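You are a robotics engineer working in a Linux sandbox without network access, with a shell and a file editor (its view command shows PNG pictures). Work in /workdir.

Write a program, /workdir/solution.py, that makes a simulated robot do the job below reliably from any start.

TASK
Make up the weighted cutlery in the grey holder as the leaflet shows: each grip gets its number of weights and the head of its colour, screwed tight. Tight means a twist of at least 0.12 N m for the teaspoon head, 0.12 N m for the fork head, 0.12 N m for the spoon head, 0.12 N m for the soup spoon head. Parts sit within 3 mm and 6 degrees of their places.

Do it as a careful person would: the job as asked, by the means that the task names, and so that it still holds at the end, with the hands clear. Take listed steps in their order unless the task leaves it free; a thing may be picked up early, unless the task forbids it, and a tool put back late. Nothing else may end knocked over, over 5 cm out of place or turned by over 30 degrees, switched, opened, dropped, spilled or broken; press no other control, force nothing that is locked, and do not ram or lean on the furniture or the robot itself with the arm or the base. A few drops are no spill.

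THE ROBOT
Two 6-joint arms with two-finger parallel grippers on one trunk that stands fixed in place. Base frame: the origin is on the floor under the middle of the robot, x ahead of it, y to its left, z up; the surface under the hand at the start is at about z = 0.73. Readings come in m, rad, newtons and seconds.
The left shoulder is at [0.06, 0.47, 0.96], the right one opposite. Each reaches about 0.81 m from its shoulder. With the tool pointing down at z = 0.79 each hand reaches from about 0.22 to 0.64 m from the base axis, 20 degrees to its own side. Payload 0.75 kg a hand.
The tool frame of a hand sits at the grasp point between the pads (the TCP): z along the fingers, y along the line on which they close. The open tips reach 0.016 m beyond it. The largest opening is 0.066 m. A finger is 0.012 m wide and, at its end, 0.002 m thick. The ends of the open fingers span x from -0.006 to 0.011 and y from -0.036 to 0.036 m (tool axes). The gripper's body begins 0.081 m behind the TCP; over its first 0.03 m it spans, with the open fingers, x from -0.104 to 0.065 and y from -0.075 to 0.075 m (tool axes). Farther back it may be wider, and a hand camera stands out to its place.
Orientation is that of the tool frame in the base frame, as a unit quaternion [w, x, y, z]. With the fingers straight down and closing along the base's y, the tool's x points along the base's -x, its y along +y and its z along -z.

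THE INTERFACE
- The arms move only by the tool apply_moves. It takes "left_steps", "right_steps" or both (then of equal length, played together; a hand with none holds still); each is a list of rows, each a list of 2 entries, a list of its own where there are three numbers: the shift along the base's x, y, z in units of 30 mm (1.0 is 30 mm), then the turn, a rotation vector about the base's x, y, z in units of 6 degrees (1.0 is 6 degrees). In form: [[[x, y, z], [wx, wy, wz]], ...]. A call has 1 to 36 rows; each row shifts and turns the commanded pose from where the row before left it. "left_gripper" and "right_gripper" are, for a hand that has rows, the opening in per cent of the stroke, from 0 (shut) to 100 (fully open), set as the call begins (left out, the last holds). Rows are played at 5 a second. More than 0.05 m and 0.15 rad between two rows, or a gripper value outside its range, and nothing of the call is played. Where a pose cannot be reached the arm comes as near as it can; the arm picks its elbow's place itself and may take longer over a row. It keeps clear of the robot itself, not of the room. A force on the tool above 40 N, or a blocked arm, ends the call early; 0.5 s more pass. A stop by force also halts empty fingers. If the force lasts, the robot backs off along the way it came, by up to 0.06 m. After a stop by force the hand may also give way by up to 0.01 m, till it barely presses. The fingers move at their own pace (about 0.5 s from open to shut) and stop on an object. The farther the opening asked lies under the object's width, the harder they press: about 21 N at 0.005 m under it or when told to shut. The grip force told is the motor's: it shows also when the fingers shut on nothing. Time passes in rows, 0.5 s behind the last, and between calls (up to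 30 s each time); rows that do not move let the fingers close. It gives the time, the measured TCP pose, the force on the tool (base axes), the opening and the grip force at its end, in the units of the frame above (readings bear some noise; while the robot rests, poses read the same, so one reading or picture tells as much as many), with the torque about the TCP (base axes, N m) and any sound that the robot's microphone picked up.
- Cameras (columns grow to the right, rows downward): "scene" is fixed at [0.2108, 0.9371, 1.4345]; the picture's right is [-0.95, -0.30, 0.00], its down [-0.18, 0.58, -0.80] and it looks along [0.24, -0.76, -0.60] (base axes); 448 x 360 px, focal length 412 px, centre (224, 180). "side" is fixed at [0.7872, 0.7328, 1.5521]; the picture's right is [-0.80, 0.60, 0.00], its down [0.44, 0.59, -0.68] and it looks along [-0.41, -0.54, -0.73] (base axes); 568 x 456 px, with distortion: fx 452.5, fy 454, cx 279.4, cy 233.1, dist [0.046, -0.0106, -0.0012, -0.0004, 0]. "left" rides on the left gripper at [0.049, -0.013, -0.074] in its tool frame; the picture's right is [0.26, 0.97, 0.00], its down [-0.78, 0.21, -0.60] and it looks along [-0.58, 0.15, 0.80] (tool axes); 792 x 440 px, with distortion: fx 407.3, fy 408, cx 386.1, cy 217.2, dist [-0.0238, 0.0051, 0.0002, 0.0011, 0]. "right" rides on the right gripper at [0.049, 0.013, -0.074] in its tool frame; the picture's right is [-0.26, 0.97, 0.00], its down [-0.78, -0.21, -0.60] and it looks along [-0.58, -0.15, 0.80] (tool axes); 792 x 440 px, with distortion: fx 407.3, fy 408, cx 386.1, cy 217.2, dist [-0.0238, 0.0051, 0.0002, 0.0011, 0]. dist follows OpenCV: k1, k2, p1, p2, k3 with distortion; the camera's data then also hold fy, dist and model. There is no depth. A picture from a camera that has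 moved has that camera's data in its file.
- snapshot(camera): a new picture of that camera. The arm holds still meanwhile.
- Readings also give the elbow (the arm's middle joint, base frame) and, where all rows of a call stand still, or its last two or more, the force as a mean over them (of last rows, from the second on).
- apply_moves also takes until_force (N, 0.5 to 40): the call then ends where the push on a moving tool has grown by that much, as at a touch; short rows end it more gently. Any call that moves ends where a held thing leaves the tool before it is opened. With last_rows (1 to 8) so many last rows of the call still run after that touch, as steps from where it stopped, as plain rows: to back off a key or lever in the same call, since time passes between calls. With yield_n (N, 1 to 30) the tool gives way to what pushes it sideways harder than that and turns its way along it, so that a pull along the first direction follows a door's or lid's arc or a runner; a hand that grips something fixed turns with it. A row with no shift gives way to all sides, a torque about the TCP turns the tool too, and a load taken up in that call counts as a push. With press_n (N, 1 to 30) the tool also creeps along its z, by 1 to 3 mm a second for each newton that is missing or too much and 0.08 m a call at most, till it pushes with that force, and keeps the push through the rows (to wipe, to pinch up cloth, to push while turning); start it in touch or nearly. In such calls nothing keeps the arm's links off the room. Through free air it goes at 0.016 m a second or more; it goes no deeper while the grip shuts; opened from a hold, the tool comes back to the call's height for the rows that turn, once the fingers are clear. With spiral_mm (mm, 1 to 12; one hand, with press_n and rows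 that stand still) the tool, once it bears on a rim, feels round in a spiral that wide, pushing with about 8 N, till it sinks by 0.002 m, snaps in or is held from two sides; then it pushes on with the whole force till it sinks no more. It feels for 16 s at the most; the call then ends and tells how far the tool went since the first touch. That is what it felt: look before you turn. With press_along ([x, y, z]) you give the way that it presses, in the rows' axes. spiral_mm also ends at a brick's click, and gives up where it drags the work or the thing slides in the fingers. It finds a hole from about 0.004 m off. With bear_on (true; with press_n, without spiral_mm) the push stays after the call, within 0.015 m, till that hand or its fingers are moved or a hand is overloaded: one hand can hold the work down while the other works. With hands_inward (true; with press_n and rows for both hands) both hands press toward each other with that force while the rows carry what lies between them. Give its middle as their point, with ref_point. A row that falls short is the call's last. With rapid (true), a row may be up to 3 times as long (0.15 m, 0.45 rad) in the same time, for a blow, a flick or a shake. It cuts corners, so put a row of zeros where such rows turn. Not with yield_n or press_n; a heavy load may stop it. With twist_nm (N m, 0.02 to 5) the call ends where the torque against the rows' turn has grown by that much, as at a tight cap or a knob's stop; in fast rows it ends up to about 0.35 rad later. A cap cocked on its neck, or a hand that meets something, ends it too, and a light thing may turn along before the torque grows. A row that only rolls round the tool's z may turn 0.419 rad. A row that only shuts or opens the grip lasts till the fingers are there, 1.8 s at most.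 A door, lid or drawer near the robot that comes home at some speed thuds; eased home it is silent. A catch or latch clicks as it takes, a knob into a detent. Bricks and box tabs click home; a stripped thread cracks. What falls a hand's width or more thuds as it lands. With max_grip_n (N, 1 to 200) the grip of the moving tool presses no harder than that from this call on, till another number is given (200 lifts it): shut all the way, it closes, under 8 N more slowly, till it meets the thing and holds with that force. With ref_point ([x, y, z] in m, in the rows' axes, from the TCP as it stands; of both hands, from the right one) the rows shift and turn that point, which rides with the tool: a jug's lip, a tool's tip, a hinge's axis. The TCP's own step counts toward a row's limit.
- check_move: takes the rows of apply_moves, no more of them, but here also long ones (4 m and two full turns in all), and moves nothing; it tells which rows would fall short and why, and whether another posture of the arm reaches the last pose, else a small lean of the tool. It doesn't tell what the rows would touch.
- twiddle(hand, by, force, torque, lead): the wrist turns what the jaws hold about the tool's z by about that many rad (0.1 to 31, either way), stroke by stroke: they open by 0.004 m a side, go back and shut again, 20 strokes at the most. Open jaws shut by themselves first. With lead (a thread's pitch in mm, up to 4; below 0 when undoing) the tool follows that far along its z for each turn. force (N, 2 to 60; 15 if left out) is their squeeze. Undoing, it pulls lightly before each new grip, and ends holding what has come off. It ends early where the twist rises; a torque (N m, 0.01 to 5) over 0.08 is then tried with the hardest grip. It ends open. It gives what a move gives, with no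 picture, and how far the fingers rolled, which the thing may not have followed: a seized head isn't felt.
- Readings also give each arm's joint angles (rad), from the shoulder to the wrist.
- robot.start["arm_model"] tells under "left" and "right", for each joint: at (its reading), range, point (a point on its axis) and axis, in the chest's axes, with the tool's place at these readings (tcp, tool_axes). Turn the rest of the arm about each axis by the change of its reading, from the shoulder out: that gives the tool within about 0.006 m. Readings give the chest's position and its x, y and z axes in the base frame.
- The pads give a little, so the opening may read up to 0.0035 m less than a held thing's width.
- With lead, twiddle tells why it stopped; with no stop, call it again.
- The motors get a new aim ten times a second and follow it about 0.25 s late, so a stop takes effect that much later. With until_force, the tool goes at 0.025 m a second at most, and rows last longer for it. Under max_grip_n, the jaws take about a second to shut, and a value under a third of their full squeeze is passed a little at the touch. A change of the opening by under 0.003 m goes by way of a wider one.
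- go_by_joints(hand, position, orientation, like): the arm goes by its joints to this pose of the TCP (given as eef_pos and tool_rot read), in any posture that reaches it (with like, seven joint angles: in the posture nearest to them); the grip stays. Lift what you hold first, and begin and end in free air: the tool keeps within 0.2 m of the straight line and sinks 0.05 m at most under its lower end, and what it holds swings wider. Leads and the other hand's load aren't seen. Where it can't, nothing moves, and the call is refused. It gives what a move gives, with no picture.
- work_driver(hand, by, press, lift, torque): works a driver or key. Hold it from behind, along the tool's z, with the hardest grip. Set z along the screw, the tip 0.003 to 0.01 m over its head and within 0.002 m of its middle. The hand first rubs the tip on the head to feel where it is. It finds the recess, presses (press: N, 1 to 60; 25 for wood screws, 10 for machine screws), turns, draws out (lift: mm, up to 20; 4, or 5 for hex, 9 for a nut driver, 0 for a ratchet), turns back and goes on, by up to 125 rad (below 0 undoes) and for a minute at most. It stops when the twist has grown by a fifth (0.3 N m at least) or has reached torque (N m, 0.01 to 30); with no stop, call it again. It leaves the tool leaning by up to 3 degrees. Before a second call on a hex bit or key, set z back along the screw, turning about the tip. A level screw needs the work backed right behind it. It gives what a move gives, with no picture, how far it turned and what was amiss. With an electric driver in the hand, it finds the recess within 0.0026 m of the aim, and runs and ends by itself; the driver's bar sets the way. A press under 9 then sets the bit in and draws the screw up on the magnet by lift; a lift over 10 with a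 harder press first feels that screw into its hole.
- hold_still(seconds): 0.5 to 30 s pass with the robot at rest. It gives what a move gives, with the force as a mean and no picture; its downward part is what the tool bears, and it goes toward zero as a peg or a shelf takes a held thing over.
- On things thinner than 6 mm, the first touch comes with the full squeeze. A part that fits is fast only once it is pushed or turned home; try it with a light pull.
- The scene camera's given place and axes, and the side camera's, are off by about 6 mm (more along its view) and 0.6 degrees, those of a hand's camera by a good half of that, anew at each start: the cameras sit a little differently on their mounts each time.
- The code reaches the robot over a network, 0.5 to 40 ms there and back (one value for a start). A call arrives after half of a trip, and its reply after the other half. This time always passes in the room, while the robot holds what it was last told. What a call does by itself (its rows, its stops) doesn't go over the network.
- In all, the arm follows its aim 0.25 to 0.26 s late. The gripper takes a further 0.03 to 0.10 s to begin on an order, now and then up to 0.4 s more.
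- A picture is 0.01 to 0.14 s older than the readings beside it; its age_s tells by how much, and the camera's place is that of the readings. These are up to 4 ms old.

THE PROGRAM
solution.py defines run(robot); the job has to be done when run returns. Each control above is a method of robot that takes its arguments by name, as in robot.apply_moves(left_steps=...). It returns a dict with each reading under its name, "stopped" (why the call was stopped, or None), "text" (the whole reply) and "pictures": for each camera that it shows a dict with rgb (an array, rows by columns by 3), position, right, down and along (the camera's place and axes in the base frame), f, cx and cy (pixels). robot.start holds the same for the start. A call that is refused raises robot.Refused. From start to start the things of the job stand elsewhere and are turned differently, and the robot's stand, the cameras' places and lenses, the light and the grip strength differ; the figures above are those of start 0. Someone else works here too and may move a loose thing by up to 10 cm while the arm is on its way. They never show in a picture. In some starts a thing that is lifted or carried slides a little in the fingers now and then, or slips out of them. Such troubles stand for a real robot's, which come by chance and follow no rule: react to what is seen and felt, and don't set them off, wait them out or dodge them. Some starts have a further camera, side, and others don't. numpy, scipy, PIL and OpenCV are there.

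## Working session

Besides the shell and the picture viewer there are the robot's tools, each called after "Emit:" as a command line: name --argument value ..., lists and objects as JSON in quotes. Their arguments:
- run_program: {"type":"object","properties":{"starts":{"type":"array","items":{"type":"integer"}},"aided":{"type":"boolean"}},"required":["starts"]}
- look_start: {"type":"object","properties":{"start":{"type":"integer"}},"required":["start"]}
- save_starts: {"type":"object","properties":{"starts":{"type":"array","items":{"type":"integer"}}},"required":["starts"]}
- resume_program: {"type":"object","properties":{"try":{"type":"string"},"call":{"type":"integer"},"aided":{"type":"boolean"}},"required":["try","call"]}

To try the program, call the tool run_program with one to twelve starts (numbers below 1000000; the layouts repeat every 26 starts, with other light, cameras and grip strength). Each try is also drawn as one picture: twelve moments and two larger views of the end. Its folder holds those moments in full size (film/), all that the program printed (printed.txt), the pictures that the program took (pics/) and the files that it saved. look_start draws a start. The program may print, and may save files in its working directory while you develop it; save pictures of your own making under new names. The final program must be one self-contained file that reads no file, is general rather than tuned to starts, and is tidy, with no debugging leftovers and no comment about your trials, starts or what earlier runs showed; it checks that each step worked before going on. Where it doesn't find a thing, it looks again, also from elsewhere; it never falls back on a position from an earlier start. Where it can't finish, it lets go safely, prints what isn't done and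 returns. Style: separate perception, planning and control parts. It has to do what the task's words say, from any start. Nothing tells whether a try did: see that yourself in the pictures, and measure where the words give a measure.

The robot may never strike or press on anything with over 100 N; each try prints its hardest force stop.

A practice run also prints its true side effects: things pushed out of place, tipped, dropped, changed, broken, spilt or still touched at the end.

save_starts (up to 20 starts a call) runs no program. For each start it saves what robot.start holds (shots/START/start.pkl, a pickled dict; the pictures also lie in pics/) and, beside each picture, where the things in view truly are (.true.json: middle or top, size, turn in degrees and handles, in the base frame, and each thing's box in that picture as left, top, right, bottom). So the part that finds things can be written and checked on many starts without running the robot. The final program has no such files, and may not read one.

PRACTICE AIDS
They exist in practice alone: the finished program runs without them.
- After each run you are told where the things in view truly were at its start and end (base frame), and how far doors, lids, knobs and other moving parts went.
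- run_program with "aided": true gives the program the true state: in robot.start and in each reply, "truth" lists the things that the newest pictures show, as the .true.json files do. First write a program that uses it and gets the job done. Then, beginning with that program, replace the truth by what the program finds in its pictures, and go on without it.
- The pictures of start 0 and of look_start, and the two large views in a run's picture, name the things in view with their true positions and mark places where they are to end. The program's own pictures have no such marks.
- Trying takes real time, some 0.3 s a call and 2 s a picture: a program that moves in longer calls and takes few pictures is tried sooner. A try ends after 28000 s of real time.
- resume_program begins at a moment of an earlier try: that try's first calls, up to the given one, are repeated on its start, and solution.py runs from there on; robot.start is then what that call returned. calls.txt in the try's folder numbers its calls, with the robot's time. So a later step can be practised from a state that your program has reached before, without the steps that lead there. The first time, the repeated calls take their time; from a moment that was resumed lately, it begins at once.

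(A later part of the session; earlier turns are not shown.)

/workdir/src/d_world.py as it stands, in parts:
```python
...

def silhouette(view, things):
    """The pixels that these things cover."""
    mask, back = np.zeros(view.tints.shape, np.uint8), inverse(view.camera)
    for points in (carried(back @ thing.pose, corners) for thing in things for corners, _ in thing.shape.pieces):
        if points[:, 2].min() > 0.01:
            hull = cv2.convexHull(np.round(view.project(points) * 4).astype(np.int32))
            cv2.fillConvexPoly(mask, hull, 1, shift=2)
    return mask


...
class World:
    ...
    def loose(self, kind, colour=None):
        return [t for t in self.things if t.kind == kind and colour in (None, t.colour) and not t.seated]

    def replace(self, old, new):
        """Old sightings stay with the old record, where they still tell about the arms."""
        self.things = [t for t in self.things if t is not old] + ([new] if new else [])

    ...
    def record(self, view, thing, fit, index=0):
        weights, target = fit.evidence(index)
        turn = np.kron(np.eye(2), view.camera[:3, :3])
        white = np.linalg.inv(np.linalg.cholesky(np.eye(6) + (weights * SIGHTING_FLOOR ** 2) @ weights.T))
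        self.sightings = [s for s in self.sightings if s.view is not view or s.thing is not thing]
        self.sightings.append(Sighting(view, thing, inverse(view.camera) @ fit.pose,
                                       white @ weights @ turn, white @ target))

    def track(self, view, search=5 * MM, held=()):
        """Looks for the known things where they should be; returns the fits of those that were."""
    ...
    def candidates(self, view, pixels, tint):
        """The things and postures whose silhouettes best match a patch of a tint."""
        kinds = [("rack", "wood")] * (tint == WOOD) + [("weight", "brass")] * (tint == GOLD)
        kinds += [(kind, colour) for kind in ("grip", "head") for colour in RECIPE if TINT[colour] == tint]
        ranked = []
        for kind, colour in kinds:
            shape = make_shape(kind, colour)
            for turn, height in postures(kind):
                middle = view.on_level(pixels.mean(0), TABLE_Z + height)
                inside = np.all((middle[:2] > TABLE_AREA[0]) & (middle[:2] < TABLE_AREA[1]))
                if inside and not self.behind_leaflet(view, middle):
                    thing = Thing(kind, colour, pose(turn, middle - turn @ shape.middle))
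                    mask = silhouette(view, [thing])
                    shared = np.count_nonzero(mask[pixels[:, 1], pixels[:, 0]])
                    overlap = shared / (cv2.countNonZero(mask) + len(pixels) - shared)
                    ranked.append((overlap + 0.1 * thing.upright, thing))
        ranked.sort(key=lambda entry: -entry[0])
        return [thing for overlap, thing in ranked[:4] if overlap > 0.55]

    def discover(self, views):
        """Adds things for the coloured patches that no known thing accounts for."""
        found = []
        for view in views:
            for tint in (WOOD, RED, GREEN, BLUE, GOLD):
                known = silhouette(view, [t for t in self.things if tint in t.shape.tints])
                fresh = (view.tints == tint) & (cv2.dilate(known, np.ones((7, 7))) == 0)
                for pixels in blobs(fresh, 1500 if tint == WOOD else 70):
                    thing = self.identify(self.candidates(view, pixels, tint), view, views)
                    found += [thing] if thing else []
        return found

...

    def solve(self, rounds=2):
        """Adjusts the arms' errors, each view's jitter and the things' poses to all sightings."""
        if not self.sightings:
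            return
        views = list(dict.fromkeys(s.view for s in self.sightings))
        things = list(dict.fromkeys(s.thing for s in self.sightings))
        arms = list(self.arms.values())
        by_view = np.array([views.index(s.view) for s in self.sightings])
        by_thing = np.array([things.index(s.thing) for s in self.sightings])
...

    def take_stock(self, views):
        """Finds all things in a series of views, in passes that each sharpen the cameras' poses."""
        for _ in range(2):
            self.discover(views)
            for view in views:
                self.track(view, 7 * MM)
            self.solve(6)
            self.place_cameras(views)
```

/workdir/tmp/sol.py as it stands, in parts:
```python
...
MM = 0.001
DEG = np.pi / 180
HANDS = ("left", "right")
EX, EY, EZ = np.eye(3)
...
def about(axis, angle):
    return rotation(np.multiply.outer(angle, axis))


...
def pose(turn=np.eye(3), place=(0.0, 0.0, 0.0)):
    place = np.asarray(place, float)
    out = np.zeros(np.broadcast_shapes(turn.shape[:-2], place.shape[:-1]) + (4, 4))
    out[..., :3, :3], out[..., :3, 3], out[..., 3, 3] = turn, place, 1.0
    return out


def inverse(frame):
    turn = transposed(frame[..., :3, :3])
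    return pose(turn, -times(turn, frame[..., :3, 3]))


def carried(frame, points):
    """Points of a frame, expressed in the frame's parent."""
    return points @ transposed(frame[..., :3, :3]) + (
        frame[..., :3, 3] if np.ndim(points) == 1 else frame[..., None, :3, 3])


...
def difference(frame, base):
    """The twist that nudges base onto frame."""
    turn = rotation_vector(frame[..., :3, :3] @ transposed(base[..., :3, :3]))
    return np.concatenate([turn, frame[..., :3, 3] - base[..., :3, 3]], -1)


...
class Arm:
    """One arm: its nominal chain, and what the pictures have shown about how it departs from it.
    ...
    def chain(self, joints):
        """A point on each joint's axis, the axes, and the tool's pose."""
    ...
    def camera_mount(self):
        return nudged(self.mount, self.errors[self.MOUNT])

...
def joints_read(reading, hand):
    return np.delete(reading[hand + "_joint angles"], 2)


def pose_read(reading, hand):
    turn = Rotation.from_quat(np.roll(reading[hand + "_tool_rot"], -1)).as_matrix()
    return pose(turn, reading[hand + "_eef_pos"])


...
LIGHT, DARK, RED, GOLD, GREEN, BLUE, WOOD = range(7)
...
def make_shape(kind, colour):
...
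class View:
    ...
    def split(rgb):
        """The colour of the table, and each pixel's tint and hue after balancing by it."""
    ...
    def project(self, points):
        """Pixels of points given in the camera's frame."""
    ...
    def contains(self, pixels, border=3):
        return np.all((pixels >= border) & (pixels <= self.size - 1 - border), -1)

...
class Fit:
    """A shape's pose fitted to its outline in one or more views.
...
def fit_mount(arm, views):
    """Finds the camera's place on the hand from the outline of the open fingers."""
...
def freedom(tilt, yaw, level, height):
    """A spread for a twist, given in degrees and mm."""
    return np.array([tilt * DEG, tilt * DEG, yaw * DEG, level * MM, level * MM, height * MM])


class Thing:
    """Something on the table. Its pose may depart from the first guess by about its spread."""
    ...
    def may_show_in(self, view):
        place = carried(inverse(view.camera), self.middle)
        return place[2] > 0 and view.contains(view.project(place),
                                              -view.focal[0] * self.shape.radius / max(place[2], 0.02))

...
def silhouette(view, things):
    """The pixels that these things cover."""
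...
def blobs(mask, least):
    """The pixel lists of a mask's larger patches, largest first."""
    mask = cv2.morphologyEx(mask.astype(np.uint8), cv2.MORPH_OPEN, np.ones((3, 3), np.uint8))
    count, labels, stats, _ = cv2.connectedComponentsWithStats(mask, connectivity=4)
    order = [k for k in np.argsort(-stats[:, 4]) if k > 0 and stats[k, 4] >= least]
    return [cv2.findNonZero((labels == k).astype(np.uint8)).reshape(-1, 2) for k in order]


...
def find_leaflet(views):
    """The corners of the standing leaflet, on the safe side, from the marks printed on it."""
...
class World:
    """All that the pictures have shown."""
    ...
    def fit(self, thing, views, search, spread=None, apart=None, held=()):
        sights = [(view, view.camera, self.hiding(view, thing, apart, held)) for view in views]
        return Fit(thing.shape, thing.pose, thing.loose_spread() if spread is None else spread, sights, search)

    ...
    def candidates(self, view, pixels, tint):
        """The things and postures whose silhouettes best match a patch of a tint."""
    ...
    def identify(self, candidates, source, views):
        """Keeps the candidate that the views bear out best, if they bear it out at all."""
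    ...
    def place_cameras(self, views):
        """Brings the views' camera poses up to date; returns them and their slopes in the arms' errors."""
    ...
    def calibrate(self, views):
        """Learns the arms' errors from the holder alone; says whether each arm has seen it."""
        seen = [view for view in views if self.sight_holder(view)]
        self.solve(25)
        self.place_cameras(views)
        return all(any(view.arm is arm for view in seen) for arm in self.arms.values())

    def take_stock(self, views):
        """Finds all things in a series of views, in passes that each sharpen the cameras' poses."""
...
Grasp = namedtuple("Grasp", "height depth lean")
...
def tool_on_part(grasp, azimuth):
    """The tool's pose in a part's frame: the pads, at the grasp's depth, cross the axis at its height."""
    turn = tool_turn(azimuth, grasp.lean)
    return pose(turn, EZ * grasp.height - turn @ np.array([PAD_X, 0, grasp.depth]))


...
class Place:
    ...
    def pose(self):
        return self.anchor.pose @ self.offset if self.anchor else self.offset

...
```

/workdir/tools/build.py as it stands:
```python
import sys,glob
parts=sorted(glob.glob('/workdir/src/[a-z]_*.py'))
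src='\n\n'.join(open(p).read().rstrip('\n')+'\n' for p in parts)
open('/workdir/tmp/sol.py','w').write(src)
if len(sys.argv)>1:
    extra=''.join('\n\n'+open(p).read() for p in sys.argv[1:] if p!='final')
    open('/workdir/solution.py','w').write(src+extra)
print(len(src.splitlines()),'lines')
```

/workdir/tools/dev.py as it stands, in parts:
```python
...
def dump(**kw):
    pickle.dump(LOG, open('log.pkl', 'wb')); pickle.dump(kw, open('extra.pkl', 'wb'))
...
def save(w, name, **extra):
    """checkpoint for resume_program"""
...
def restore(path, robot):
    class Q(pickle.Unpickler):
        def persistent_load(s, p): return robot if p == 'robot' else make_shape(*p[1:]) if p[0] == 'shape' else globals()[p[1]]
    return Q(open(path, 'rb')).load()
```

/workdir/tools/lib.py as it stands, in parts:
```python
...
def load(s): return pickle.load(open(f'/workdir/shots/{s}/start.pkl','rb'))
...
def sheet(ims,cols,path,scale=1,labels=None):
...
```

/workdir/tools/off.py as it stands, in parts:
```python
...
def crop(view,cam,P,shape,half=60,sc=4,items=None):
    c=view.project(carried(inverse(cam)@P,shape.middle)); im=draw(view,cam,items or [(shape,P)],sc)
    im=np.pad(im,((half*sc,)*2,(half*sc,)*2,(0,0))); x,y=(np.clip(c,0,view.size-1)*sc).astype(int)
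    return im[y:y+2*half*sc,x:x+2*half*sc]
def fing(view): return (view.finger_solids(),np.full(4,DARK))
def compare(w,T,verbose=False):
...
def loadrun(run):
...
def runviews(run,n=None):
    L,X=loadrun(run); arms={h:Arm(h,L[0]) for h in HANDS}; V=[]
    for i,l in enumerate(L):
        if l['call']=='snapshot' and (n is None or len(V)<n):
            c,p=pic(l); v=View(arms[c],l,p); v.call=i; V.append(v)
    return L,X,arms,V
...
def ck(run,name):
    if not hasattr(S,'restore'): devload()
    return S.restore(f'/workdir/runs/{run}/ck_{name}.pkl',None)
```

```bash
cd /workdir && cat runs/011_start0/notes.txt | cut -c1-200
```

```text
[1]   swing -30 [-0.15  0.37  0.2   2.57 -3.1   2.63] [-7.3, 2.8, 11.6] [0.06, -0.01, 0.15] 0.0267  []
[2]   swing -60 [-0.58  0.13 -0.19  2.01  0.02  1.62] [-6.0, 4.3, 13.0] [-0.06, -0.03, 0.11] 0.0267  []
[4] TRUTH 0 [([0.47, 0.224, 0.889], -124.0)]
[5]   swing 30 [ 1.85 -0.52  1.02 -8.   15.2  -1.2 ] [4.4, -0.8, -3.1] [-0.13, 0.12, -0.02] 0.0376  []
[7]   swing 0 [0.02 0.2  1.37 9.38 8.31 0.53] [-1.5, 5.1, 1.7] [-0.01, -0.13, 0.15] 0  []
[8]   swing -30 [-0.7  -0.92  1.96 12.55  5.6   1.37] [9.3, 2.0, 0.4] [-0.05, -0.22, 0.27] 0  []
[9]   swing -60 [ 1.5   1.69 -0.03 -0.68 12.13 -4.03] [-4.2, 12.9, 1.6] [-0.16, -0.09, 0.12] 0  []
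[11] TRUTH 1 [([0.464, 0.212, 0.89], -127.0)]
[12]   swing 30 [  0.49  -1.94  -2.6  -20.25 -25.85   7.09] [13.8, -4.7, -1.6] [-0.26, 0.2, -0.51] 0.04  []
[14]   swing 0 [ -1.33   0.74  -1.92  -9.83 -20.97  11.01] [-1.5, 0.6, 20.1] [0.18, -0.12, 0.09] 0  []
[15]   swing -30 [ -0.73   1.71  -0.93 -10.02 -16.03  10.54] [-10.1, 0.2, 30.6] [0.01, 0.01, 0.27] 0  []
[16]   swing -60 [ -0.31   1.89  27.1   -9.51 -16.52  11.02] [4.4, -0.6, 5.1] [0.24, 0.14, -0.08] 0 stopped in row 4 (left hand): the force on the tool passed its limit at 41 N (the readings are from 
[18] TRUTH 2 [([0.47, 0.224, 0.889], -131.0)]
[19]   swing 30 [ 1.21  0.56  0.28 -0.83  0.66 -2.22] [5.7, -1.3, -2.1] [-0.01, 0.08, -0.12] 0.0381  []
[20] CHECKPOINT mid
[21]   swing 0 [-1.7  -0.53 -0.21 -1.58  0.7   0.92] [-4.8, 1.6, 0.2] [0.05, -0.1, 0.17] 0.0266  []
[22]   swing -30 [-0.7   0.63 -0.06  0.64 -0.61 -0.34] [-6.6, 2.4, 2.0] [0.01, 0.0, 0.11] 0.0266  []
[23]   swing -60 [-0.52  0.08  0.25  0.08 -0.3  -0.46] [-8.4, 3.4, 0.4] [-0.08, -0.03, 0.12] 0.0266  []
[25] TRUTH 3 [([0.47, 0.224, 0.888], 140.0)]
[26]   swing 30 [ 1.48 -0.41 -0.1  -0.74 -0.63  3.55] [4.6, -1.8, -3.0] [-0.04, 0.1, -0.15] 0.0376  []
[28]   swing 0 [-2.05 -0.42 -0.01 -0.18 -0.86  5.32] [-5.6, 1.7, 5.2] [-0.01, -0.06, 0.15] 0.0266  []
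[29]   swing -30 [-1.16  0.23  0.65  0.56 -0.82  4.83] [-6.0, 2.3, 11.1] [-0.08, 0.05, 0.17] 0.0266  []
[30]   swing -60 [-0.87  0.05 -0.29  0.34 -0.32  3.85] [-3.7, 2.0, 16.5] [-0.02, 0.0, 0.1] 0.0266  []
[32] TRUTH 4 [([0.47, 0.224, 0.888], 51.0)]
[33]   swing 30 [ 1.37  0.19  0.73 -0.03 -0.74  0.68] [6.0, -1.5, -2.0] [-0.03, 0.1, -0.15] 0.0377  []
[35]   swing 0 [-1.97 -0.2  -0.1  -0.35 -0.88  2.69] [-6.4, 1.2, 1.1] [0.01, -0.07, 0.16] 0.0268  []
[36]   swing -30 [-1.03  0.37  0.18  0.22 -0.97  2.29] [-6.7, 1.8, 5.7] [-0.03, 0.05, 0.13] 0.0268  []
[37]   swing -60 [-0.88  0.47 -0.07  0.89 -0.18  2.09] [-8.6, 3.8, 7.6] [0.0, -0.08, 0.11] 0.0268  []
[39] TRUTH 5 [([0.47, 0.224, 0.887], -39.0)]
[40]   swing 30 [ 1.68 -0.04  0.05 -3.91  0.27  1.17] [6.3, -1.9, -2.3] [-0.04, 0.09, -0.12] 0.0378  []
[42]   swing 0 [-2.45 -0.16  0.44  0.22 -1.31  2.7 ] [-5.8, 1.7, 4.2] [0.11, 0.05, 0.2] 0.0266  []
[43]   swing -30 [-0.58 -0.06 -0.33 -0.22 -0.85  2.39] [-5.6, 2.5, 5.6] [-0.04, -0.01, 0.13] 0.0266  []
[44]   swing -60 [-1.19  0.    0.16  1.34  1.04  2.  ] [-6.3, 2.8, 8.1] [-0.07, -0.05, 0.06] 0.0266  []
[46] TRUTH 6 [([0.47, 0.224, 0.887], -127.0)]
[47]   swing 30 [ 1.21 -0.02  0.16 -0.04 -1.96  1.85] [5.4, -1.8, -1.7] [0.0, 0.09, -0.17] 0.0377  []
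[49]   swing 0 [-1.97 -0.19 -0.1  -0.25 -1.68  3.59] [-6.5, 2.6, 3.7] [0.03, -0.02, 0.14] 0.0266  []
[50]   swing -30 [-1.14 -0.04  0.05 -0.66 -1.18  3.27] [-5.9, 2.0, 7.6] [0.05, 0.04, 0.16] 0.0266  []
[51]   swing -60 [-0.68  0.37 -0.28  0.04 -1.01  3.25] [-8.1, 2.8, 13.2] [0.03, -0.12, 0.14] 0.0266  []
[53] TRUTH 7 [([0.47, 0.224, 0.887], 143.0)]
[54]   swing 30 [ 1.38 -0.48  0.48 -1.51  1.22  3.98] [5.1, -2.5, -1.8] [-0.03, 0.05, -0.17] 0.0374  []
[56]   swing 0 [-1.95  0.26  0.47  1.58 -1.87  5.94] [-6.4, 2.2, 6.9] [0.0, 0.04, 0.17] 0.0267  []
[57]   swing -30 [-1.81 -0.25  0.22  0.85 -1.27  5.17] [-5.6, 2.3, 12.0] [-0.05, 0.07, 0.17] 0.0267  []
[58]   swing -60 [-0.79 -0.15  0.09  1.55  0.76  4.14] [-4.8, 3.2, 16.9] [-0.07, -0.02, 0.14] 0.0267  []
[60] TRUTH 8 [([0.47, 0.224, 0.886], 53.0)]
[61]   swing 30 [ 1.2   0.09 -0.34 -0.56 -0.13  1.02] [3.8, -0.5, -2.1] [-0.02, 0.08, -0.15] 0.0374  []
[63]   swing 0 [-1.84 -0.31  0.23  0.17 -2.59  2.73] [-4.9, 1.9, 3.6] [0.01, 0.08, 0.15] 0.0264  []
[64]   swing -30 [-1.26  0.48  0.1   0.69 -1.54  2.32] [-7.1, 1.4, 7.4] [-0.01, 0.06, 0.19] 0.0264  []
[65]   swing -60 [-0.92 -0.18  0.07  0.9  -0.1   2.06] [-7.3, 3.2, 8.7] [-0.05, -0.11, 0.08] 0.0264  []
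[67] TRUTH 9 [([0.467, 0.226, 0.886], -36.0)]
[68]   swing 30 [ 1.89  0.06 -0.61 -0.95  0.44 -2.77] [4.6, -1.4, -2.6] [-0.03, 0.07, -0.15] 0.0377  []
[70]   swing 0 [-1.68  0.45  0.42  0.48  0.63  0.02] [-5.9, 1.7, -0.2] [0.01, -0.09, 0.29] 0.0273  []
[71]   swing -30 [-1.05  0.39  0.5   0.23  0.64  0.96] [-7.5, 2.7, 1.6] [0.08, 0.14, 0.23] 0.0263  []
[72]   swing -60 [-0.48  0.04 -0.28  0.62  0.41  1.07] [-8.9, 2.3, 4.1] [0.1, 0.03, 0.14] 0.0263  []
[74] TRUTH 10 [([0.469, 0.229, 0.885], -119.0)]
[75]   swing 30 [ 1.98 -0.33 -0.32 -2.18 -0.34 -0.67] [5.6, -1.2, -2.3] [-0.02, 0.02, -0.17] 0.0378  []
[77]   swing 0 [-2.19 -0.33 -0.1  -0.49  0.52  2.05] [-4.8, 1.4, 1.8] [0.0, -0.03, 0.2] 0.0267  []
[78]   swing -30 [-0.56  0.15  0.63  0.32 -0.19  2.2 ] [-5.9, 2.8, 4.9] [-0.05, 0.03, 0.24] 0.0267  []
[79]   swing -60 [-0.81 -0.01  0.15  0.91  1.29  2.04] [-5.9, 2.7, 7.9] [-0.1, -0.02, 0.18] 0.0267  []
[81] TRUTH 11 [([0.465, 0.227, 0.885], 160.0)]
[82]   swing 30 [ 1.77  0.09 -0.25  0.19 -0.74 -3.22] [3.6, -1.8, -3.3] [0.03, 0.01, 0.05] 0.0375  []
[84]   swing 0 [-2.04  0.7   0.15 -1.03 -2.68  0.87] [-5.0, -0.9, 0.0] [0.01, -0.04, 0.3] 0.0274  []
[85]   swing -30 [-0.79  0.51  0.22  0.14 -2.68  1.05] [-7.0, 0.3, 0.6] [-0.07, -0.14, 0.42] 0.0299  []
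[86]   swing -60 [-0.73  0.34 -0.07 -0.39  0.79  1.63] [-10.5, 3.3, 3.5] [-0.04, -0.02, 0.22] 0.0253  []
[88] TRUTH 12 [([0.47, 0.224, 0.884], 62.0)]
[89]   swing 30 [ 1.73 -0.22  0.48  0.38  2.63  2.35] [5.9, -0.8, -1.8] [0.01, 0.09, -0.16] 0.0381  []
[91]   swing 0 [-2.7  -0.18  0.2   1.   -2.27  4.13] [-4.5, 2.3, 2.9] [0.12, 0.15, 0.13] 0.0266  []
[92]   swing -30 [-1.56  0.17  0.32  0.1  -0.61  3.72] [-5.9, 2.2, 8.2] [-0.03, 0.12, 0.16] 0.0266  []
[93]   swing -60 [-0.56  0.12 -0.41  1.51  0.96  3.17] [-6.8, 3.7, 10.7] [-0.05, 0.07, 0.09] 0.0266  []
[95] TRUTH 13 [([0.466, 0.229, 0.884], -22.0)]
[96]   swing 30 [ 3.13 -0.09 -0.54 -5.29  5.1  -6.91] [4.7, -2.7, -3.2] [-0.05, 0.05, -0.14] 0.0378  []
[98]   swing 0 [-1.69  0.71  1.66  3.06  2.33 -0.23] [-5.9, 4.1, -0.7] [0.0, -0.04, 0.4] 0.0275  []
[99]   swing -30 [-1.59  0.17 -0.35  0.04 -0.45  3.21] [-7.0, 4.0, 4.2] [0.0, 0.05, 0.25] 0.0266  []
[100]   swing -60 [-0.23  0.27  0.12 -1.44 -1.34  3.11] [-7.6, 3.5, 6.4] [-0.04, 0.01, 0.36] 0.0265  []
[102] TRUTH 14 [([0.465, 0.225, 0.884], -64.0)]
[103]   swing 30 [ 1.71  0.05 -0.53 -0.51 -0.61 -0.77] [4.5, -1.3, -2.7] [-0.12, 0.12, -0.1] 0.0384  []
[105]   swing 0 [-2.31  0.19  1.11  1.49  1.08  1.63] [-5.4, 2.3, 2.7] [-0.02, 0.02, 0.35] 0.0272  []
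[106]   swing -30 [-0.97  0.12 -0.33  0.1  -1.51  3.04] [-1.8, 1.7, 8.0] [0.04, 0.19, 0.18] 0.0267  []
[107]   swing -60 [-0.61  0.5  -0.35 -3.59 -3.57  1.45] [-12.3, 4.3, 9.6] [0.01, -0.04, 0.28] 0.0248  []
[109] TRUTH 15 [([0.47, 0.224, 0.883], -64.0)]
```

```bash
cd /workdir && cat > tmp/m6.py <<'EOF'
from off import *
L,X=loadrun(sys.argv[1]); h='left'
np.set_printoptions(precision=3)
A=Arm(h,load(0))
for i,l in enumerate(L):
    if l['call']=='apply_moves' and i>=int(sys.argv[2]):
        m=pose_read(l,h); T=np.array(l[h+'_torque']); F=np.array(l[h+'_force']); P,Ax,_=A.chain(joints_read(l,h))
        tau=np.cross(Ax,m[:3,3]-P)@F+Ax@T
        print(i,len(l['kw'][h+'_steps']),'w %.1f'%(l[h+'_grip_width']*1000),'twist %.3f'%(T@m[:3,2]/m[2,2]),'tau',tau.round(2))
EOF
./py tmp/m6.py 011_start0 54; grep -n "mean" runs/011_start0/calls.txt | head -2
```

```text
54 16 w 37.4 twist -0.118 tau [-0.12  0.33 -1.44  0.18 -0.47 -0.09]
55 4 w 26.6 twist 0.028 tau [-0.06 -0.22 -0.76  0.2  -0.24  0.02]
56 11 w 26.7 twist 0.208 tau [ 0.56 -2.43  0.52  0.24  1.44  0.15]
57 11 w 26.7 twist 0.193 tau [ 0.29 -4.82 -0.79  1.02  1.98  0.14]
58 11 w 26.7 twist 0.074 tau [-0.27 -7.39 -1.97  1.18  2.59  0.06]
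59 3 w 37.4 twist 0.054 tau [-0.07 -0.35  0.27  0.02  0.55  0.04]
61 16 w 37.4 twist -0.077 tau [-0.62  0.67 -0.64  0.   -0.49 -0.06]
62 4 w 26.4 twist 0.015 tau [-0.3  -0.22 -1.14  0.24 -0.3   0.01]
63 11 w 26.4 twist 0.227 tau [ 0.33 -1.01  0.92 -0.02  1.02  0.17]
64 11 w 26.4 twist 0.227 tau [ 1.01 -2.57  0.56  0.6   1.85  0.16]
65 11 w 26.4 twist 0.002 tau [ 0.42 -3.37  0.05  0.51  2.1  -0.  ]
66 3 w 37.7 twist 0.079 tau [ 0.73 -3.16 -0.07  0.64  1.88  0.06]
68 16 w 37.7 twist -0.083 tau [-0.46  0.77 -0.9   0.07 -0.54 -0.06]
69 4 w 29.5 twist 0.006 tau [-0.05 -0.5  -1.78  0.37 -0.23  0.  ]
70 11 w 27.3 twist 0.207 tau [ 0.5   0.66  2.02 -0.4   0.78  0.15]
71 11 w 26.3 twist 0.376 tau [ 0.53  0.27  2.13 -0.3   1.56  0.28]
72 11 w 26.3 twist 0.235 tau [ 1.11 -0.9   1.36  0.26  1.93  0.17]
73 3 w 37.8 twist 0.076 tau [ 0.94 -1.    1.4   0.15  2.01  0.06]
75 16 w 37.8 twist -0.147 tau [-0.78  0.5  -1.34  0.09 -0.73 -0.11]
76 4 w 26.7 twist 0.020 tau [-0.3  -0.16 -1.23  0.26 -0.29  0.01]
77 11 w 26.7 twist 0.171 tau [ 0.44 -0.32  1.2  -0.14  0.8   0.12]
78 11 w 26.7 twist 0.233 tau [ 0.09 -1.54  0.85  0.16  1.44  0.17]
79 11 w 26.7 twist 0.088 tau [ 0.17 -3.07 -0.06  0.57  1.8   0.06]
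80 3 w 37.5 twist 0.100 tau [ 0.33 -2.03  0.57  0.28  1.85  0.07]
82 16 w 37.5 twist 0.047 tau [-0.25  1.14 -0.44  0.08 -0.54  0.04]
83 4 w 29.5 twist -0.042 tau [-0.53 -0.39 -1.21  0.19 -0.36 -0.03]
84 11 w 27.4 twist 0.263 tau [ 1.32  0.45  1.5  -0.    0.75  0.19]
85 11 w 29.9 twist 0.280 tau [1.2  0.3  1.69 0.15 0.98 0.21]
86 11 w 25.3 twist 0.179 tau [ 1.02 -0.52  1.82  0.22  2.09  0.13]
87 3 w 38.1 twist -0.024 tau [ 1.13  0.12  1.6   0.1   1.49 -0.02]
89 16 w 38.1 twist -0.091 tau [-1.01  0.34 -1.46  0.12 -0.79 -0.07]
90 4 w 27.1 twist 0.027 tau [-0.16 -0.15 -0.85  0.18 -0.36  0.02]
91 11 w 26.6 twist 0.292 tau [ 0.08 -0.62  1.1  -0.2   0.91  0.21]
92 11 w 26.6 twist 0.230 tau [ 0.41 -2.97  0.19  0.59  1.8   0.17]
93 11 w 26.6 twist 0.069 tau [ 0.07 -4.16 -0.23  0.64  2.43  0.05]
94 3 w 37.8 twist 0.162 tau [ 1.04 -3.89 -0.3   0.83  2.11  0.12]
96 16 w 37.8 twist -0.084 tau [ 0.04  0.91 -1.    0.13 -0.43 -0.07]
97 4 w 32.1 twist -0.140 tau [-0.56 -1.06 -2.22  0.3  -0.47 -0.11]
98 11 w 27.5 twist 0.362 tau [-0.59  1.01  2.4  -0.66  0.62  0.26]
99 11 w 26.6 twist 0.286 tau [-0.13 -1.04  1.43 -0.16  1.64  0.21]
100 11 w 26.5 twist 0.329 tau [ 0.1  -2.12  0.7   0.38  1.93  0.23]
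101 3 w 38.4 twist 0.152 tau [ 0.47 -2.34  0.41  0.29  1.85  0.11]
103 16 w 38.4 twist 0.040 tau [-0.53  0.84 -0.8   0.15 -0.5   0.03]
104 4 w 29.8 twist 0.086 tau [-0.5  -0.11 -1.43  0.34 -0.39  0.07]
105 11 w 27.2 twist 0.367 tau [ 0.07 -0.59  1.29 -0.07  0.88  0.26]
106 11 w 26.7 twist 0.337 tau [-0.42 -3.23 -0.87  0.67  1.07  0.25]
107 11 w 24.8 twist 0.276 tau [ 1.06 -3.13  1.17  0.62  3.03  0.21]
108 3 w 38.2 twist -0.039 tau [ 1.3   0.88  2.13  0.03  1.68 -0.03]
```

```bash
cd /workdir && ./py - <<'EOF'
from lib import *
F=sorted(glob.glob('/workdir/runs/011_start0/pics/*_left.png'),key=lambda f:int(os.path.basename(f).split('_')[0])); print(len(F))
sheet([np.array(Image.open(F[k]).convert('RGB'))[:,150:650] for k in (1,5,8,10,12,14,15,16)],4,'/workdir/tmp/v.png',1)
EOF
```

```text
17
```

View /workdir/tmp/v.png

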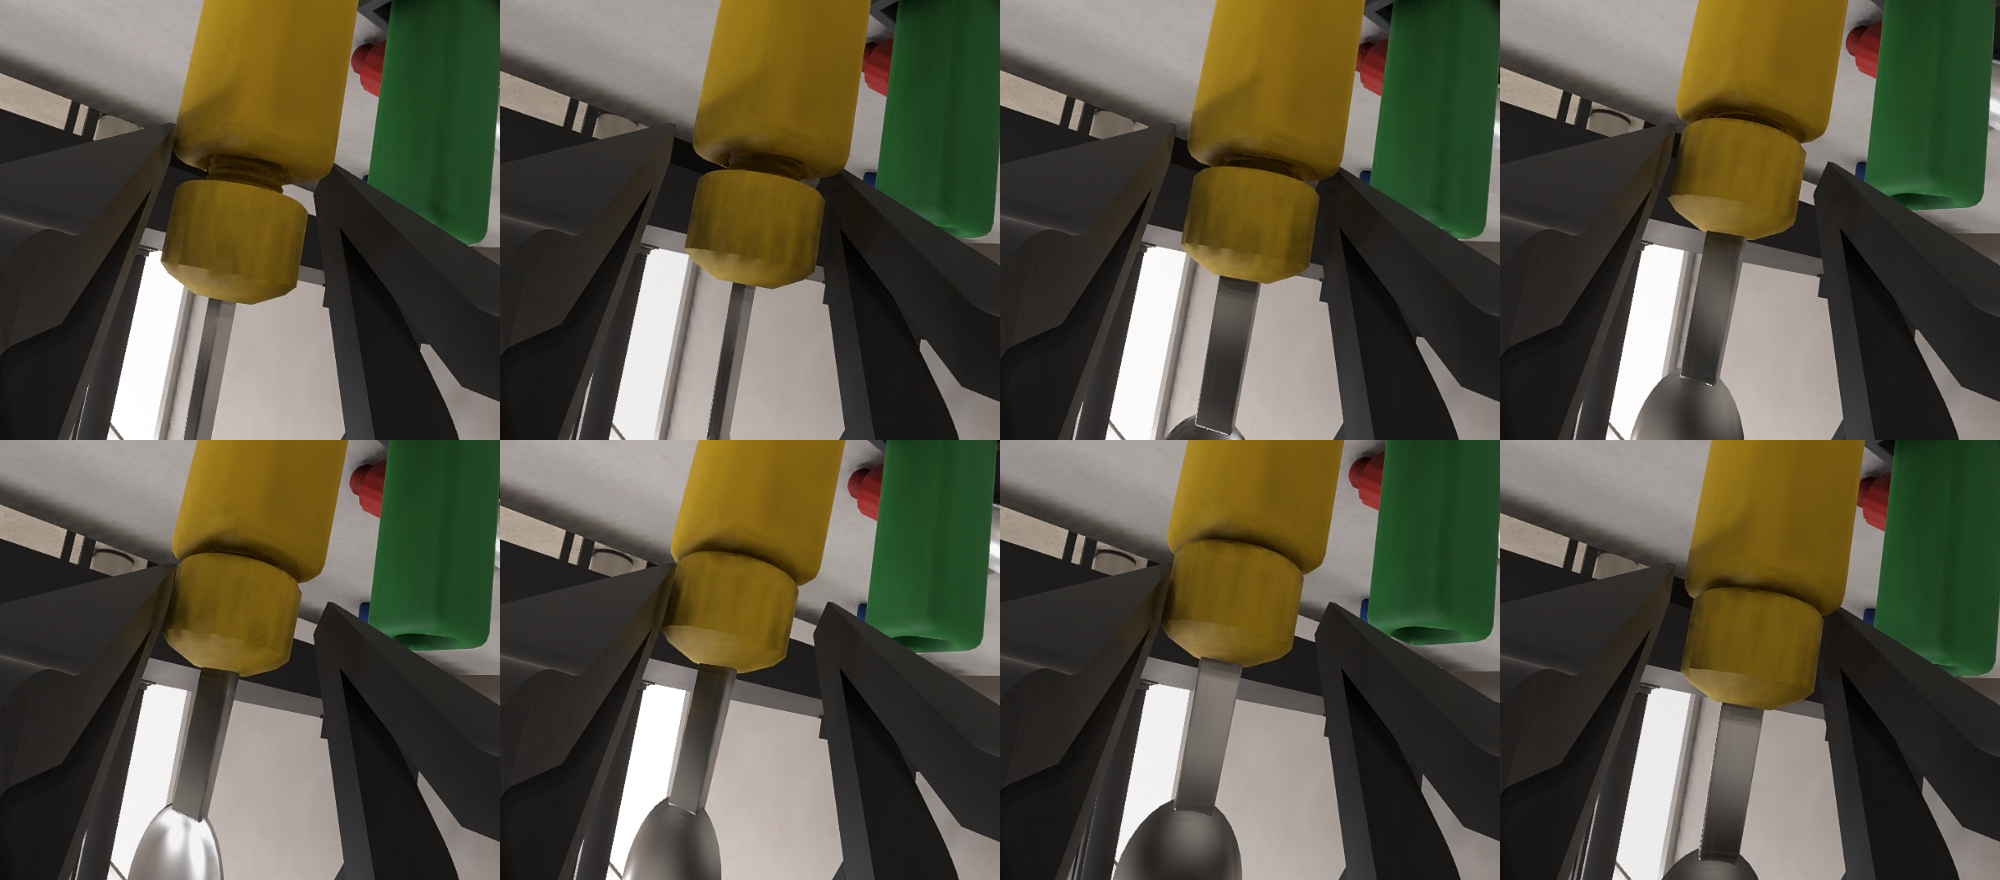

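```bash
cd /workdir
cat > tmp/t10.py <<'EOF'
from off import *
run=sys.argv[1]
L,X,arms,V=runviews(run,16)
w=World(arms)
fit_mount(arms['left'],V[:6]); fit_mount(arms['right'],V[6:12]); w.place_cameras(V); w.calibrate(V[:12]); w.calibrate(V); w.leaflet=find_leaflet(V)
t0=time.time(); w.take_stock(V); print(time.time()-t0, compare(w,L[0]['truth']) [:300])
for t in w.things: 
    if not t.upright: print(t,t.pose[:3,3],t.pose[:3,2],len([s for s in w.sightings if s.thing is t]))
pickle.dump(([v.camera for v in V],{h:a.errors for h,a in arms.items()}),open(f'/workdir/tmp/cams_{run}.pkl','wb'))
P=pose(place=[float(a) for a in sys.argv[2:5]]); sh=make_shape('head','red')
sheet([crop(v,v.camera,P,sh,50,3,[(t.shape,t.pose) for t in w.things if t.kind!='holder']) for v in V if v.contains(v.project(carried(inverse(v.camera),P[:3,3])))],6,'/workdir/tmp/v.png')
EOF
./py tmp/t10.py 008_start0 0.435 0.115 0.738
```

```text
21.471923351287842 [4, 10, 3, 1, 1] lying ['brass weight'] yellow grip [ 0.3 -6.9  0.1] yaw 0; brass weight [-1.7 -7.2 -0. ] yaw 0; green grip [ 0.6 -6.9  0.1] yaw -0; brass weight [ 0.2 -6.9 -0.1] yaw 0; brass weight [-3.2 -6.7 -0.2] yaw 0; blue grip [ 0.2 -6.6 -0. ] yaw -1; brass weight [ 0.8 -6.3  0.2] yaw 0; brass
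brass weight [ 0.44 -0.25  0.74] [ 0.11  0.99 -0.01] 5
```

View /workdir/tmp/v.png

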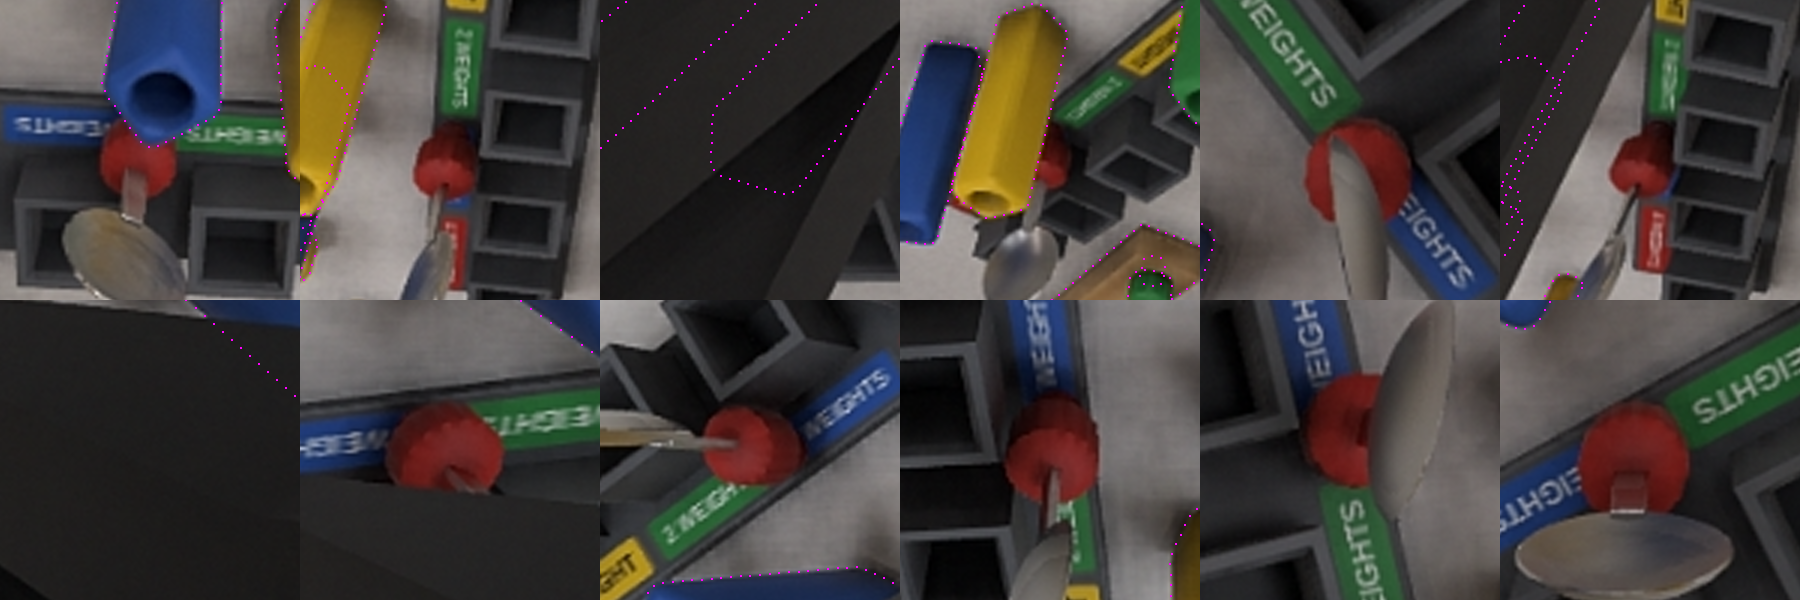

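```bash
cd /workdir && cat >> tools/off.py <<'EOF'
def surveyed(run,n=16):
    L,X,arms,V=runviews(run,n); w=World(arms); w.leaflet=X['leaflet']
    cams,err=pickle.load(open(f'/workdir/tmp/cams_{run}.pkl','rb'))
    for h in HANDS: arms[h].errors=err[h]
    for v,c in zip(V,cams): v.camera=c
    return L,X,w,V
EOF
cat > tmp/t11.py <<'EOF'
from off import *
L,X,_,V=surveyed('008_start0'); w=ck('008_start0','survey')[0].world
w.things=[t for t in w.things if t.upright]
def trial(P,kind,col):
    t=Thing(kind,col,P); vs=[v for v in V if t.may_show_in(v)]
    f=w.fit(t,vs,8*MM,np.minimum(t.spread,freedom(6,20,15,5))); print(kind,f.pose[:3,3]*1000,f.pose[:3,2],round(f.quality,2),list(zip(f.matched.tolist(),f.expected.tolist())))
    t.pose=f.pose; return t,vs
t,vs=trial(pose(place=[0.435,0.115,0.738]),'head','red')
t,vs=trial(t.pose,'head','red')
ims=[]
for v in vs:
    a=crop(v,v.camera,t.pose,t.shape,30,5); 
    pal=np.array([[220,220,220],[40,40,40],[255,0,0],[255,220,0],[0,200,0],[0,0,255],[160,100,50]],np.uint8); rgb=v.rgb; v.rgb=pal[v.tints]; b=crop(v,v.camera,t.pose,t.shape,30,5); v.rgb=rgb
    ims.append(np.r_[a,b])
sheet([ims[k] for k in (0,1,4,5,8,9,10,11)],8,'/workdir/tmp/v.png',0.8)
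trial(pose(place=[0.441,-0.235,0.73]),'weight','brass')
trial(pose(about(EZ,1.46)@about(EY,np.pi/2),[0.44,-0.246,0.738]),'weight','brass')
EOF
./py tmp/t11.py
```

```text
head [433.32 110.15 738.8 ] [0.01 0.   1.  ] 0.77 [(17, 20), (18, 23), (0, 0), (10, 13), (29, 38), (6, 9), (0, 0), (25, 25), (26, 33), (32, 36), (16, 38), (33, 41)]
head [433.15 110.09 738.82] [0.02 0.01 1.  ] 0.77 [(16, 20), (18, 23), (0, 0), (10, 13), (29, 38), (6, 9), (0, 0), (25, 25), (27, 33), (32, 36), (16, 38), (33, 41)]
weight [ 441.48 -234.82  729.94] [ 0. -0.  1.] 0.97 [(0, 0), (13, 13), (11, 11), (12, 12), (14, 14), (18, 18), (19, 19), (19, 20), (14, 18), (0, 0), (21, 21), (0, 0)]
weight [ 440.17 -245.32  740.26] [ 0.1   0.99 -0.01] 0.58 [(0, 0), (12, 12), (8, 10), (12, 12), (11, 12), (19, 19), (3, 21), (10, 20), (5, 23), (0, 0), (8, 23), (0, 0)]
```

```bash
cd /workdir && cat >> tmp/t11.py <<'EOF'
for k,view in enumerate(V):
    tint=RED
    known = silhouette(view, [t for t in w.things if tint in t.shape.tints])
    fresh = (view.tints == tint) & (cv2.dilate(known, np.ones((7, 7))) == 0)
    for pixels in blobs(fresh,70):
        C=w.candidates(view,pixels,tint)
        if C: print(k,len(pixels),[(c.kind,c.upright,(c.pose[:3,3]*1000).round().tolist(),round(w.fit(c,[view],7*MM,np.minimum(c.spread, freedom(6, 20, 15, 5))).quality,2)) for c in C], w.identify(C,view,V))
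EOF
./py tmp/t11.py | tail -n +5 | cut -c1-330
```

```text
(no output)
```

View /workdir/tmp/v.png

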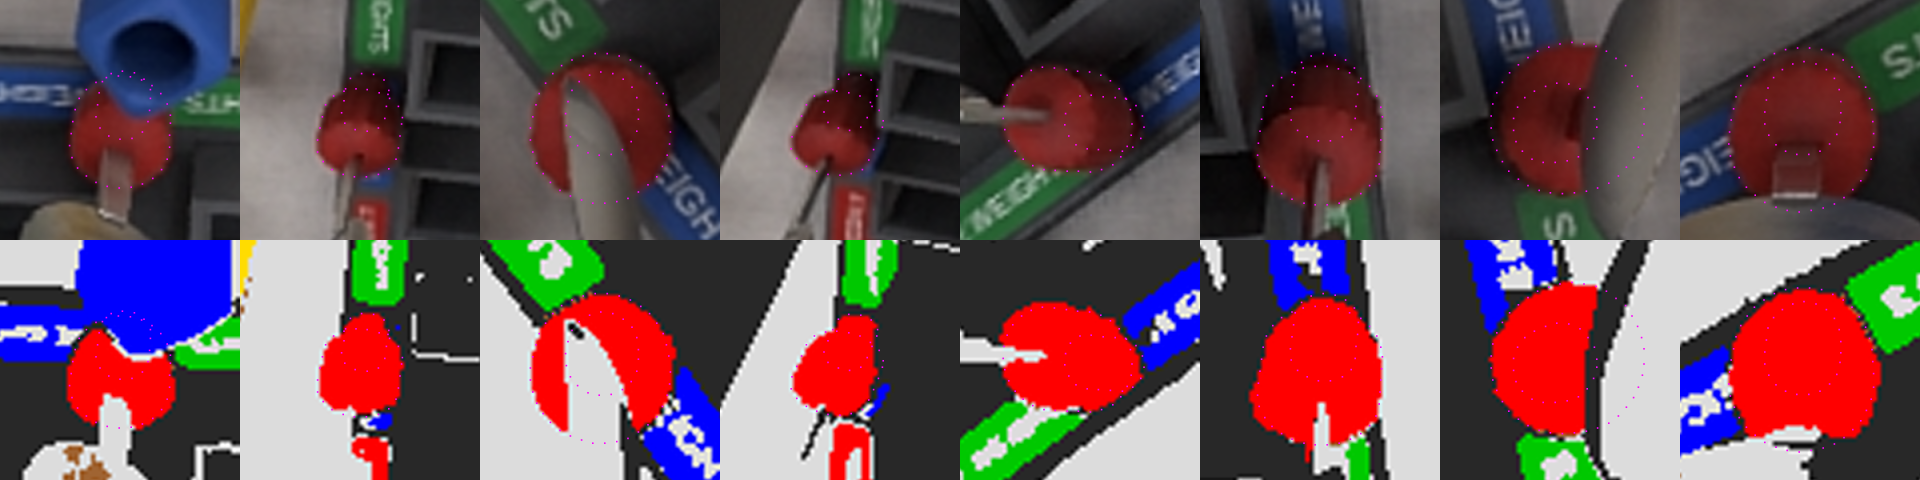

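```bash
cd /workdir && python3 - <<'EOF'
p='src/d_world.py'; s=open(p).read()
s=s.replace('''def silhouette(view, things):
    """The pixels that these things cover."""
    mask, back = np.zeros(view.tints.shape, np.uint8), inverse(view.camera)
    for points in (carried(back @ thing.pose, corners) for thing in things for corners, _ in thing.shape.pieces):
''','''def silhouette(view, things, tint):
    """The pixels that these things cover with a tint."""
    mask, back = np.zeros(view.tints.shape, np.uint8), inverse(view.camera)
    for points in (carried(back @ thing.pose, corners) for thing in things
                   for corners, own in thing.shape.pieces if own == tint):
''')
s=s.replace("mask = silhouette(view, [thing])","mask = silhouette(view, [thing], tint)")
a=s.index('    def discover('); b=s.index('    def solve(')
s=s[:a]+'''    def discover(self, views, agreement=0.62):
        """Adds things for the coloured patches that no known thing accounts for."""
        found = []
        for view in views:
            for tint in (WOOD, RED, GREEN, BLUE, GOLD):
                if tint == WOOD and self.loose("rack"):
                    continue
                known = cv2.dilate(silhouette(view, self.things, tint), np.ones((7, 7)))
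                for pixels in blobs((view.tints == tint) & (known == 0), 1500 if tint == WOOD else 70):
                    thing = self.identify(self.candidates(view, pixels, tint), view, views, agreement)
                    found += [thing] if thing else []
        return found

    def identify(self, candidates, source, views, agreement):
        """Keeps the candidate that the views bear out best, if they agree on it well enough."""
        trials = []
        for thing in candidates:
            spread = np.minimum(thing.spread, freedom(6, 20, 15, 5))
            first = self.fit(thing, [source], 7 * MM, spread)
            if first.quality >= 0.55 and first.matched.sum() >= 8:
                thing.pose = first.pose
                showing = [view for view in views if view is source or thing.may_show_in(view)]
                trials.append((thing, showing, self.fit(thing, showing, 6 * MM, spread)))
        if not trials:
            return None
        thing, views, fit = max(trials, key=lambda trial: trial[2].quality + 0.05 * trial[0].upright)
        thing.pose = fit.pose
        views = [view for view, count in zip(views, fit.expected) if count >= 12]
        singles = [self.fit(thing, [view], 5 * MM) for view in views]
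        good = [single.convincing for single in singles]
        sure = sum(good) >= 2 and np.mean(good) >= 0.6 or good == [True] and singles[0].beyond_doubt
        if not sure or fit.quality < agreement:
            return None
        if thing.kind != "weight":
            self.things = [t for t in self.things if t not in self.loose(thing.kind, thing.colour)]
        self.things.append(thing)
        for view, single in zip(views, singles):
            if single.convincing:
                self.record(view, thing, single)
        return thing

    def review(self, views, agreement=0.65):
        """Strikes out the parts that the views, taken together, do not bear out."""
        for thing in self.loose("weight") + self.loose("grip") + self.loose("head"):
            showing = [view for view in views if thing.may_show_in(view)]
            if showing and self.fit(thing, showing, 2 * MM).quality < agreement:
                self.replace(thing, None)
                self.sightings = [s for s in self.sightings if s.thing is not thing]

'''+s[b:]
a=s.index('    def take_stock(')
s=s[:a]+'''    def take_stock(self, views):
        """Finds all things in a series of views, in two passes; the first sharpens the cameras' poses."""
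        for agreement in (0.0, 0.62):
            self.discover(views, agreement)
            for view in views:
                self.track(view, 7 * MM)
            self.solve(6)
            self.place_cameras(views)
            if not agreement:
                self.review(views)
'''
open(p,'w').write(s)
EOF
./py tmp/t10.py 008_start0 0.435 0.115 0.738 | cut -c1-100
cat > tmp/t12.py <<'EOF'
from off import *
L,X,arms,V=runviews('008_start0'); w=ck('008_start0','weights')[0].world
ims=[]
for v in V:
    if v.call in (132,148,168):
        v.arm.errors=w.arms['left'].errors; cam=v.arm.camera_mount(); sh=make_shape('weight','brass')
        held=inverse(tool_on_part(Grasp(.0145,.010,(0 if v.call==148 else 10)*DEG),0.))
        f=Fit(sh,held,np.r_[np.array([1, 8, 1]) * DEG, np.array([8, 1.2, 8]) * MM],[(v,cam,fing(v))],5*MM); print(f.quality,f.matched,f.expected,difference(f.pose,held)*S.U)
        a=crop(v,cam,f.pose,sh,70,4)
        pal=np.array([[220,220,220],[40,40,40],[255,0,0],[255,220,0],[0,200,0],[0,0,255],[160,100,50]],np.uint8); rgb=v.rgb; v.rgb=pal[v.tints]; b=crop(v,cam,f.pose,sh,70,4); v.rgb=rgb
        ims.append(np.r_[a,b])
sheet(ims,3,'/workdir/tmp/v.png',0.8)
EOF
./py tmp/t12.py
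```

```text
25.56982922554016 [4, 10, 4, 1, 1] lying [] yellow grip [ 0.3 -6.8  0.1] yaw 0; brass weight [-1.3 -
0.375 [9] [24] [ 0.16 -4.24 -0.02 -0.56  0.25  0.64]
0.9523809523809523 [20] [21] [-0.02  0.74  0.   -0.09  0.1  -0.04]
0.9230769230769231 [24] [26] [-0.   -0.65 -0.02 -0.15  0.51  2.07]
```

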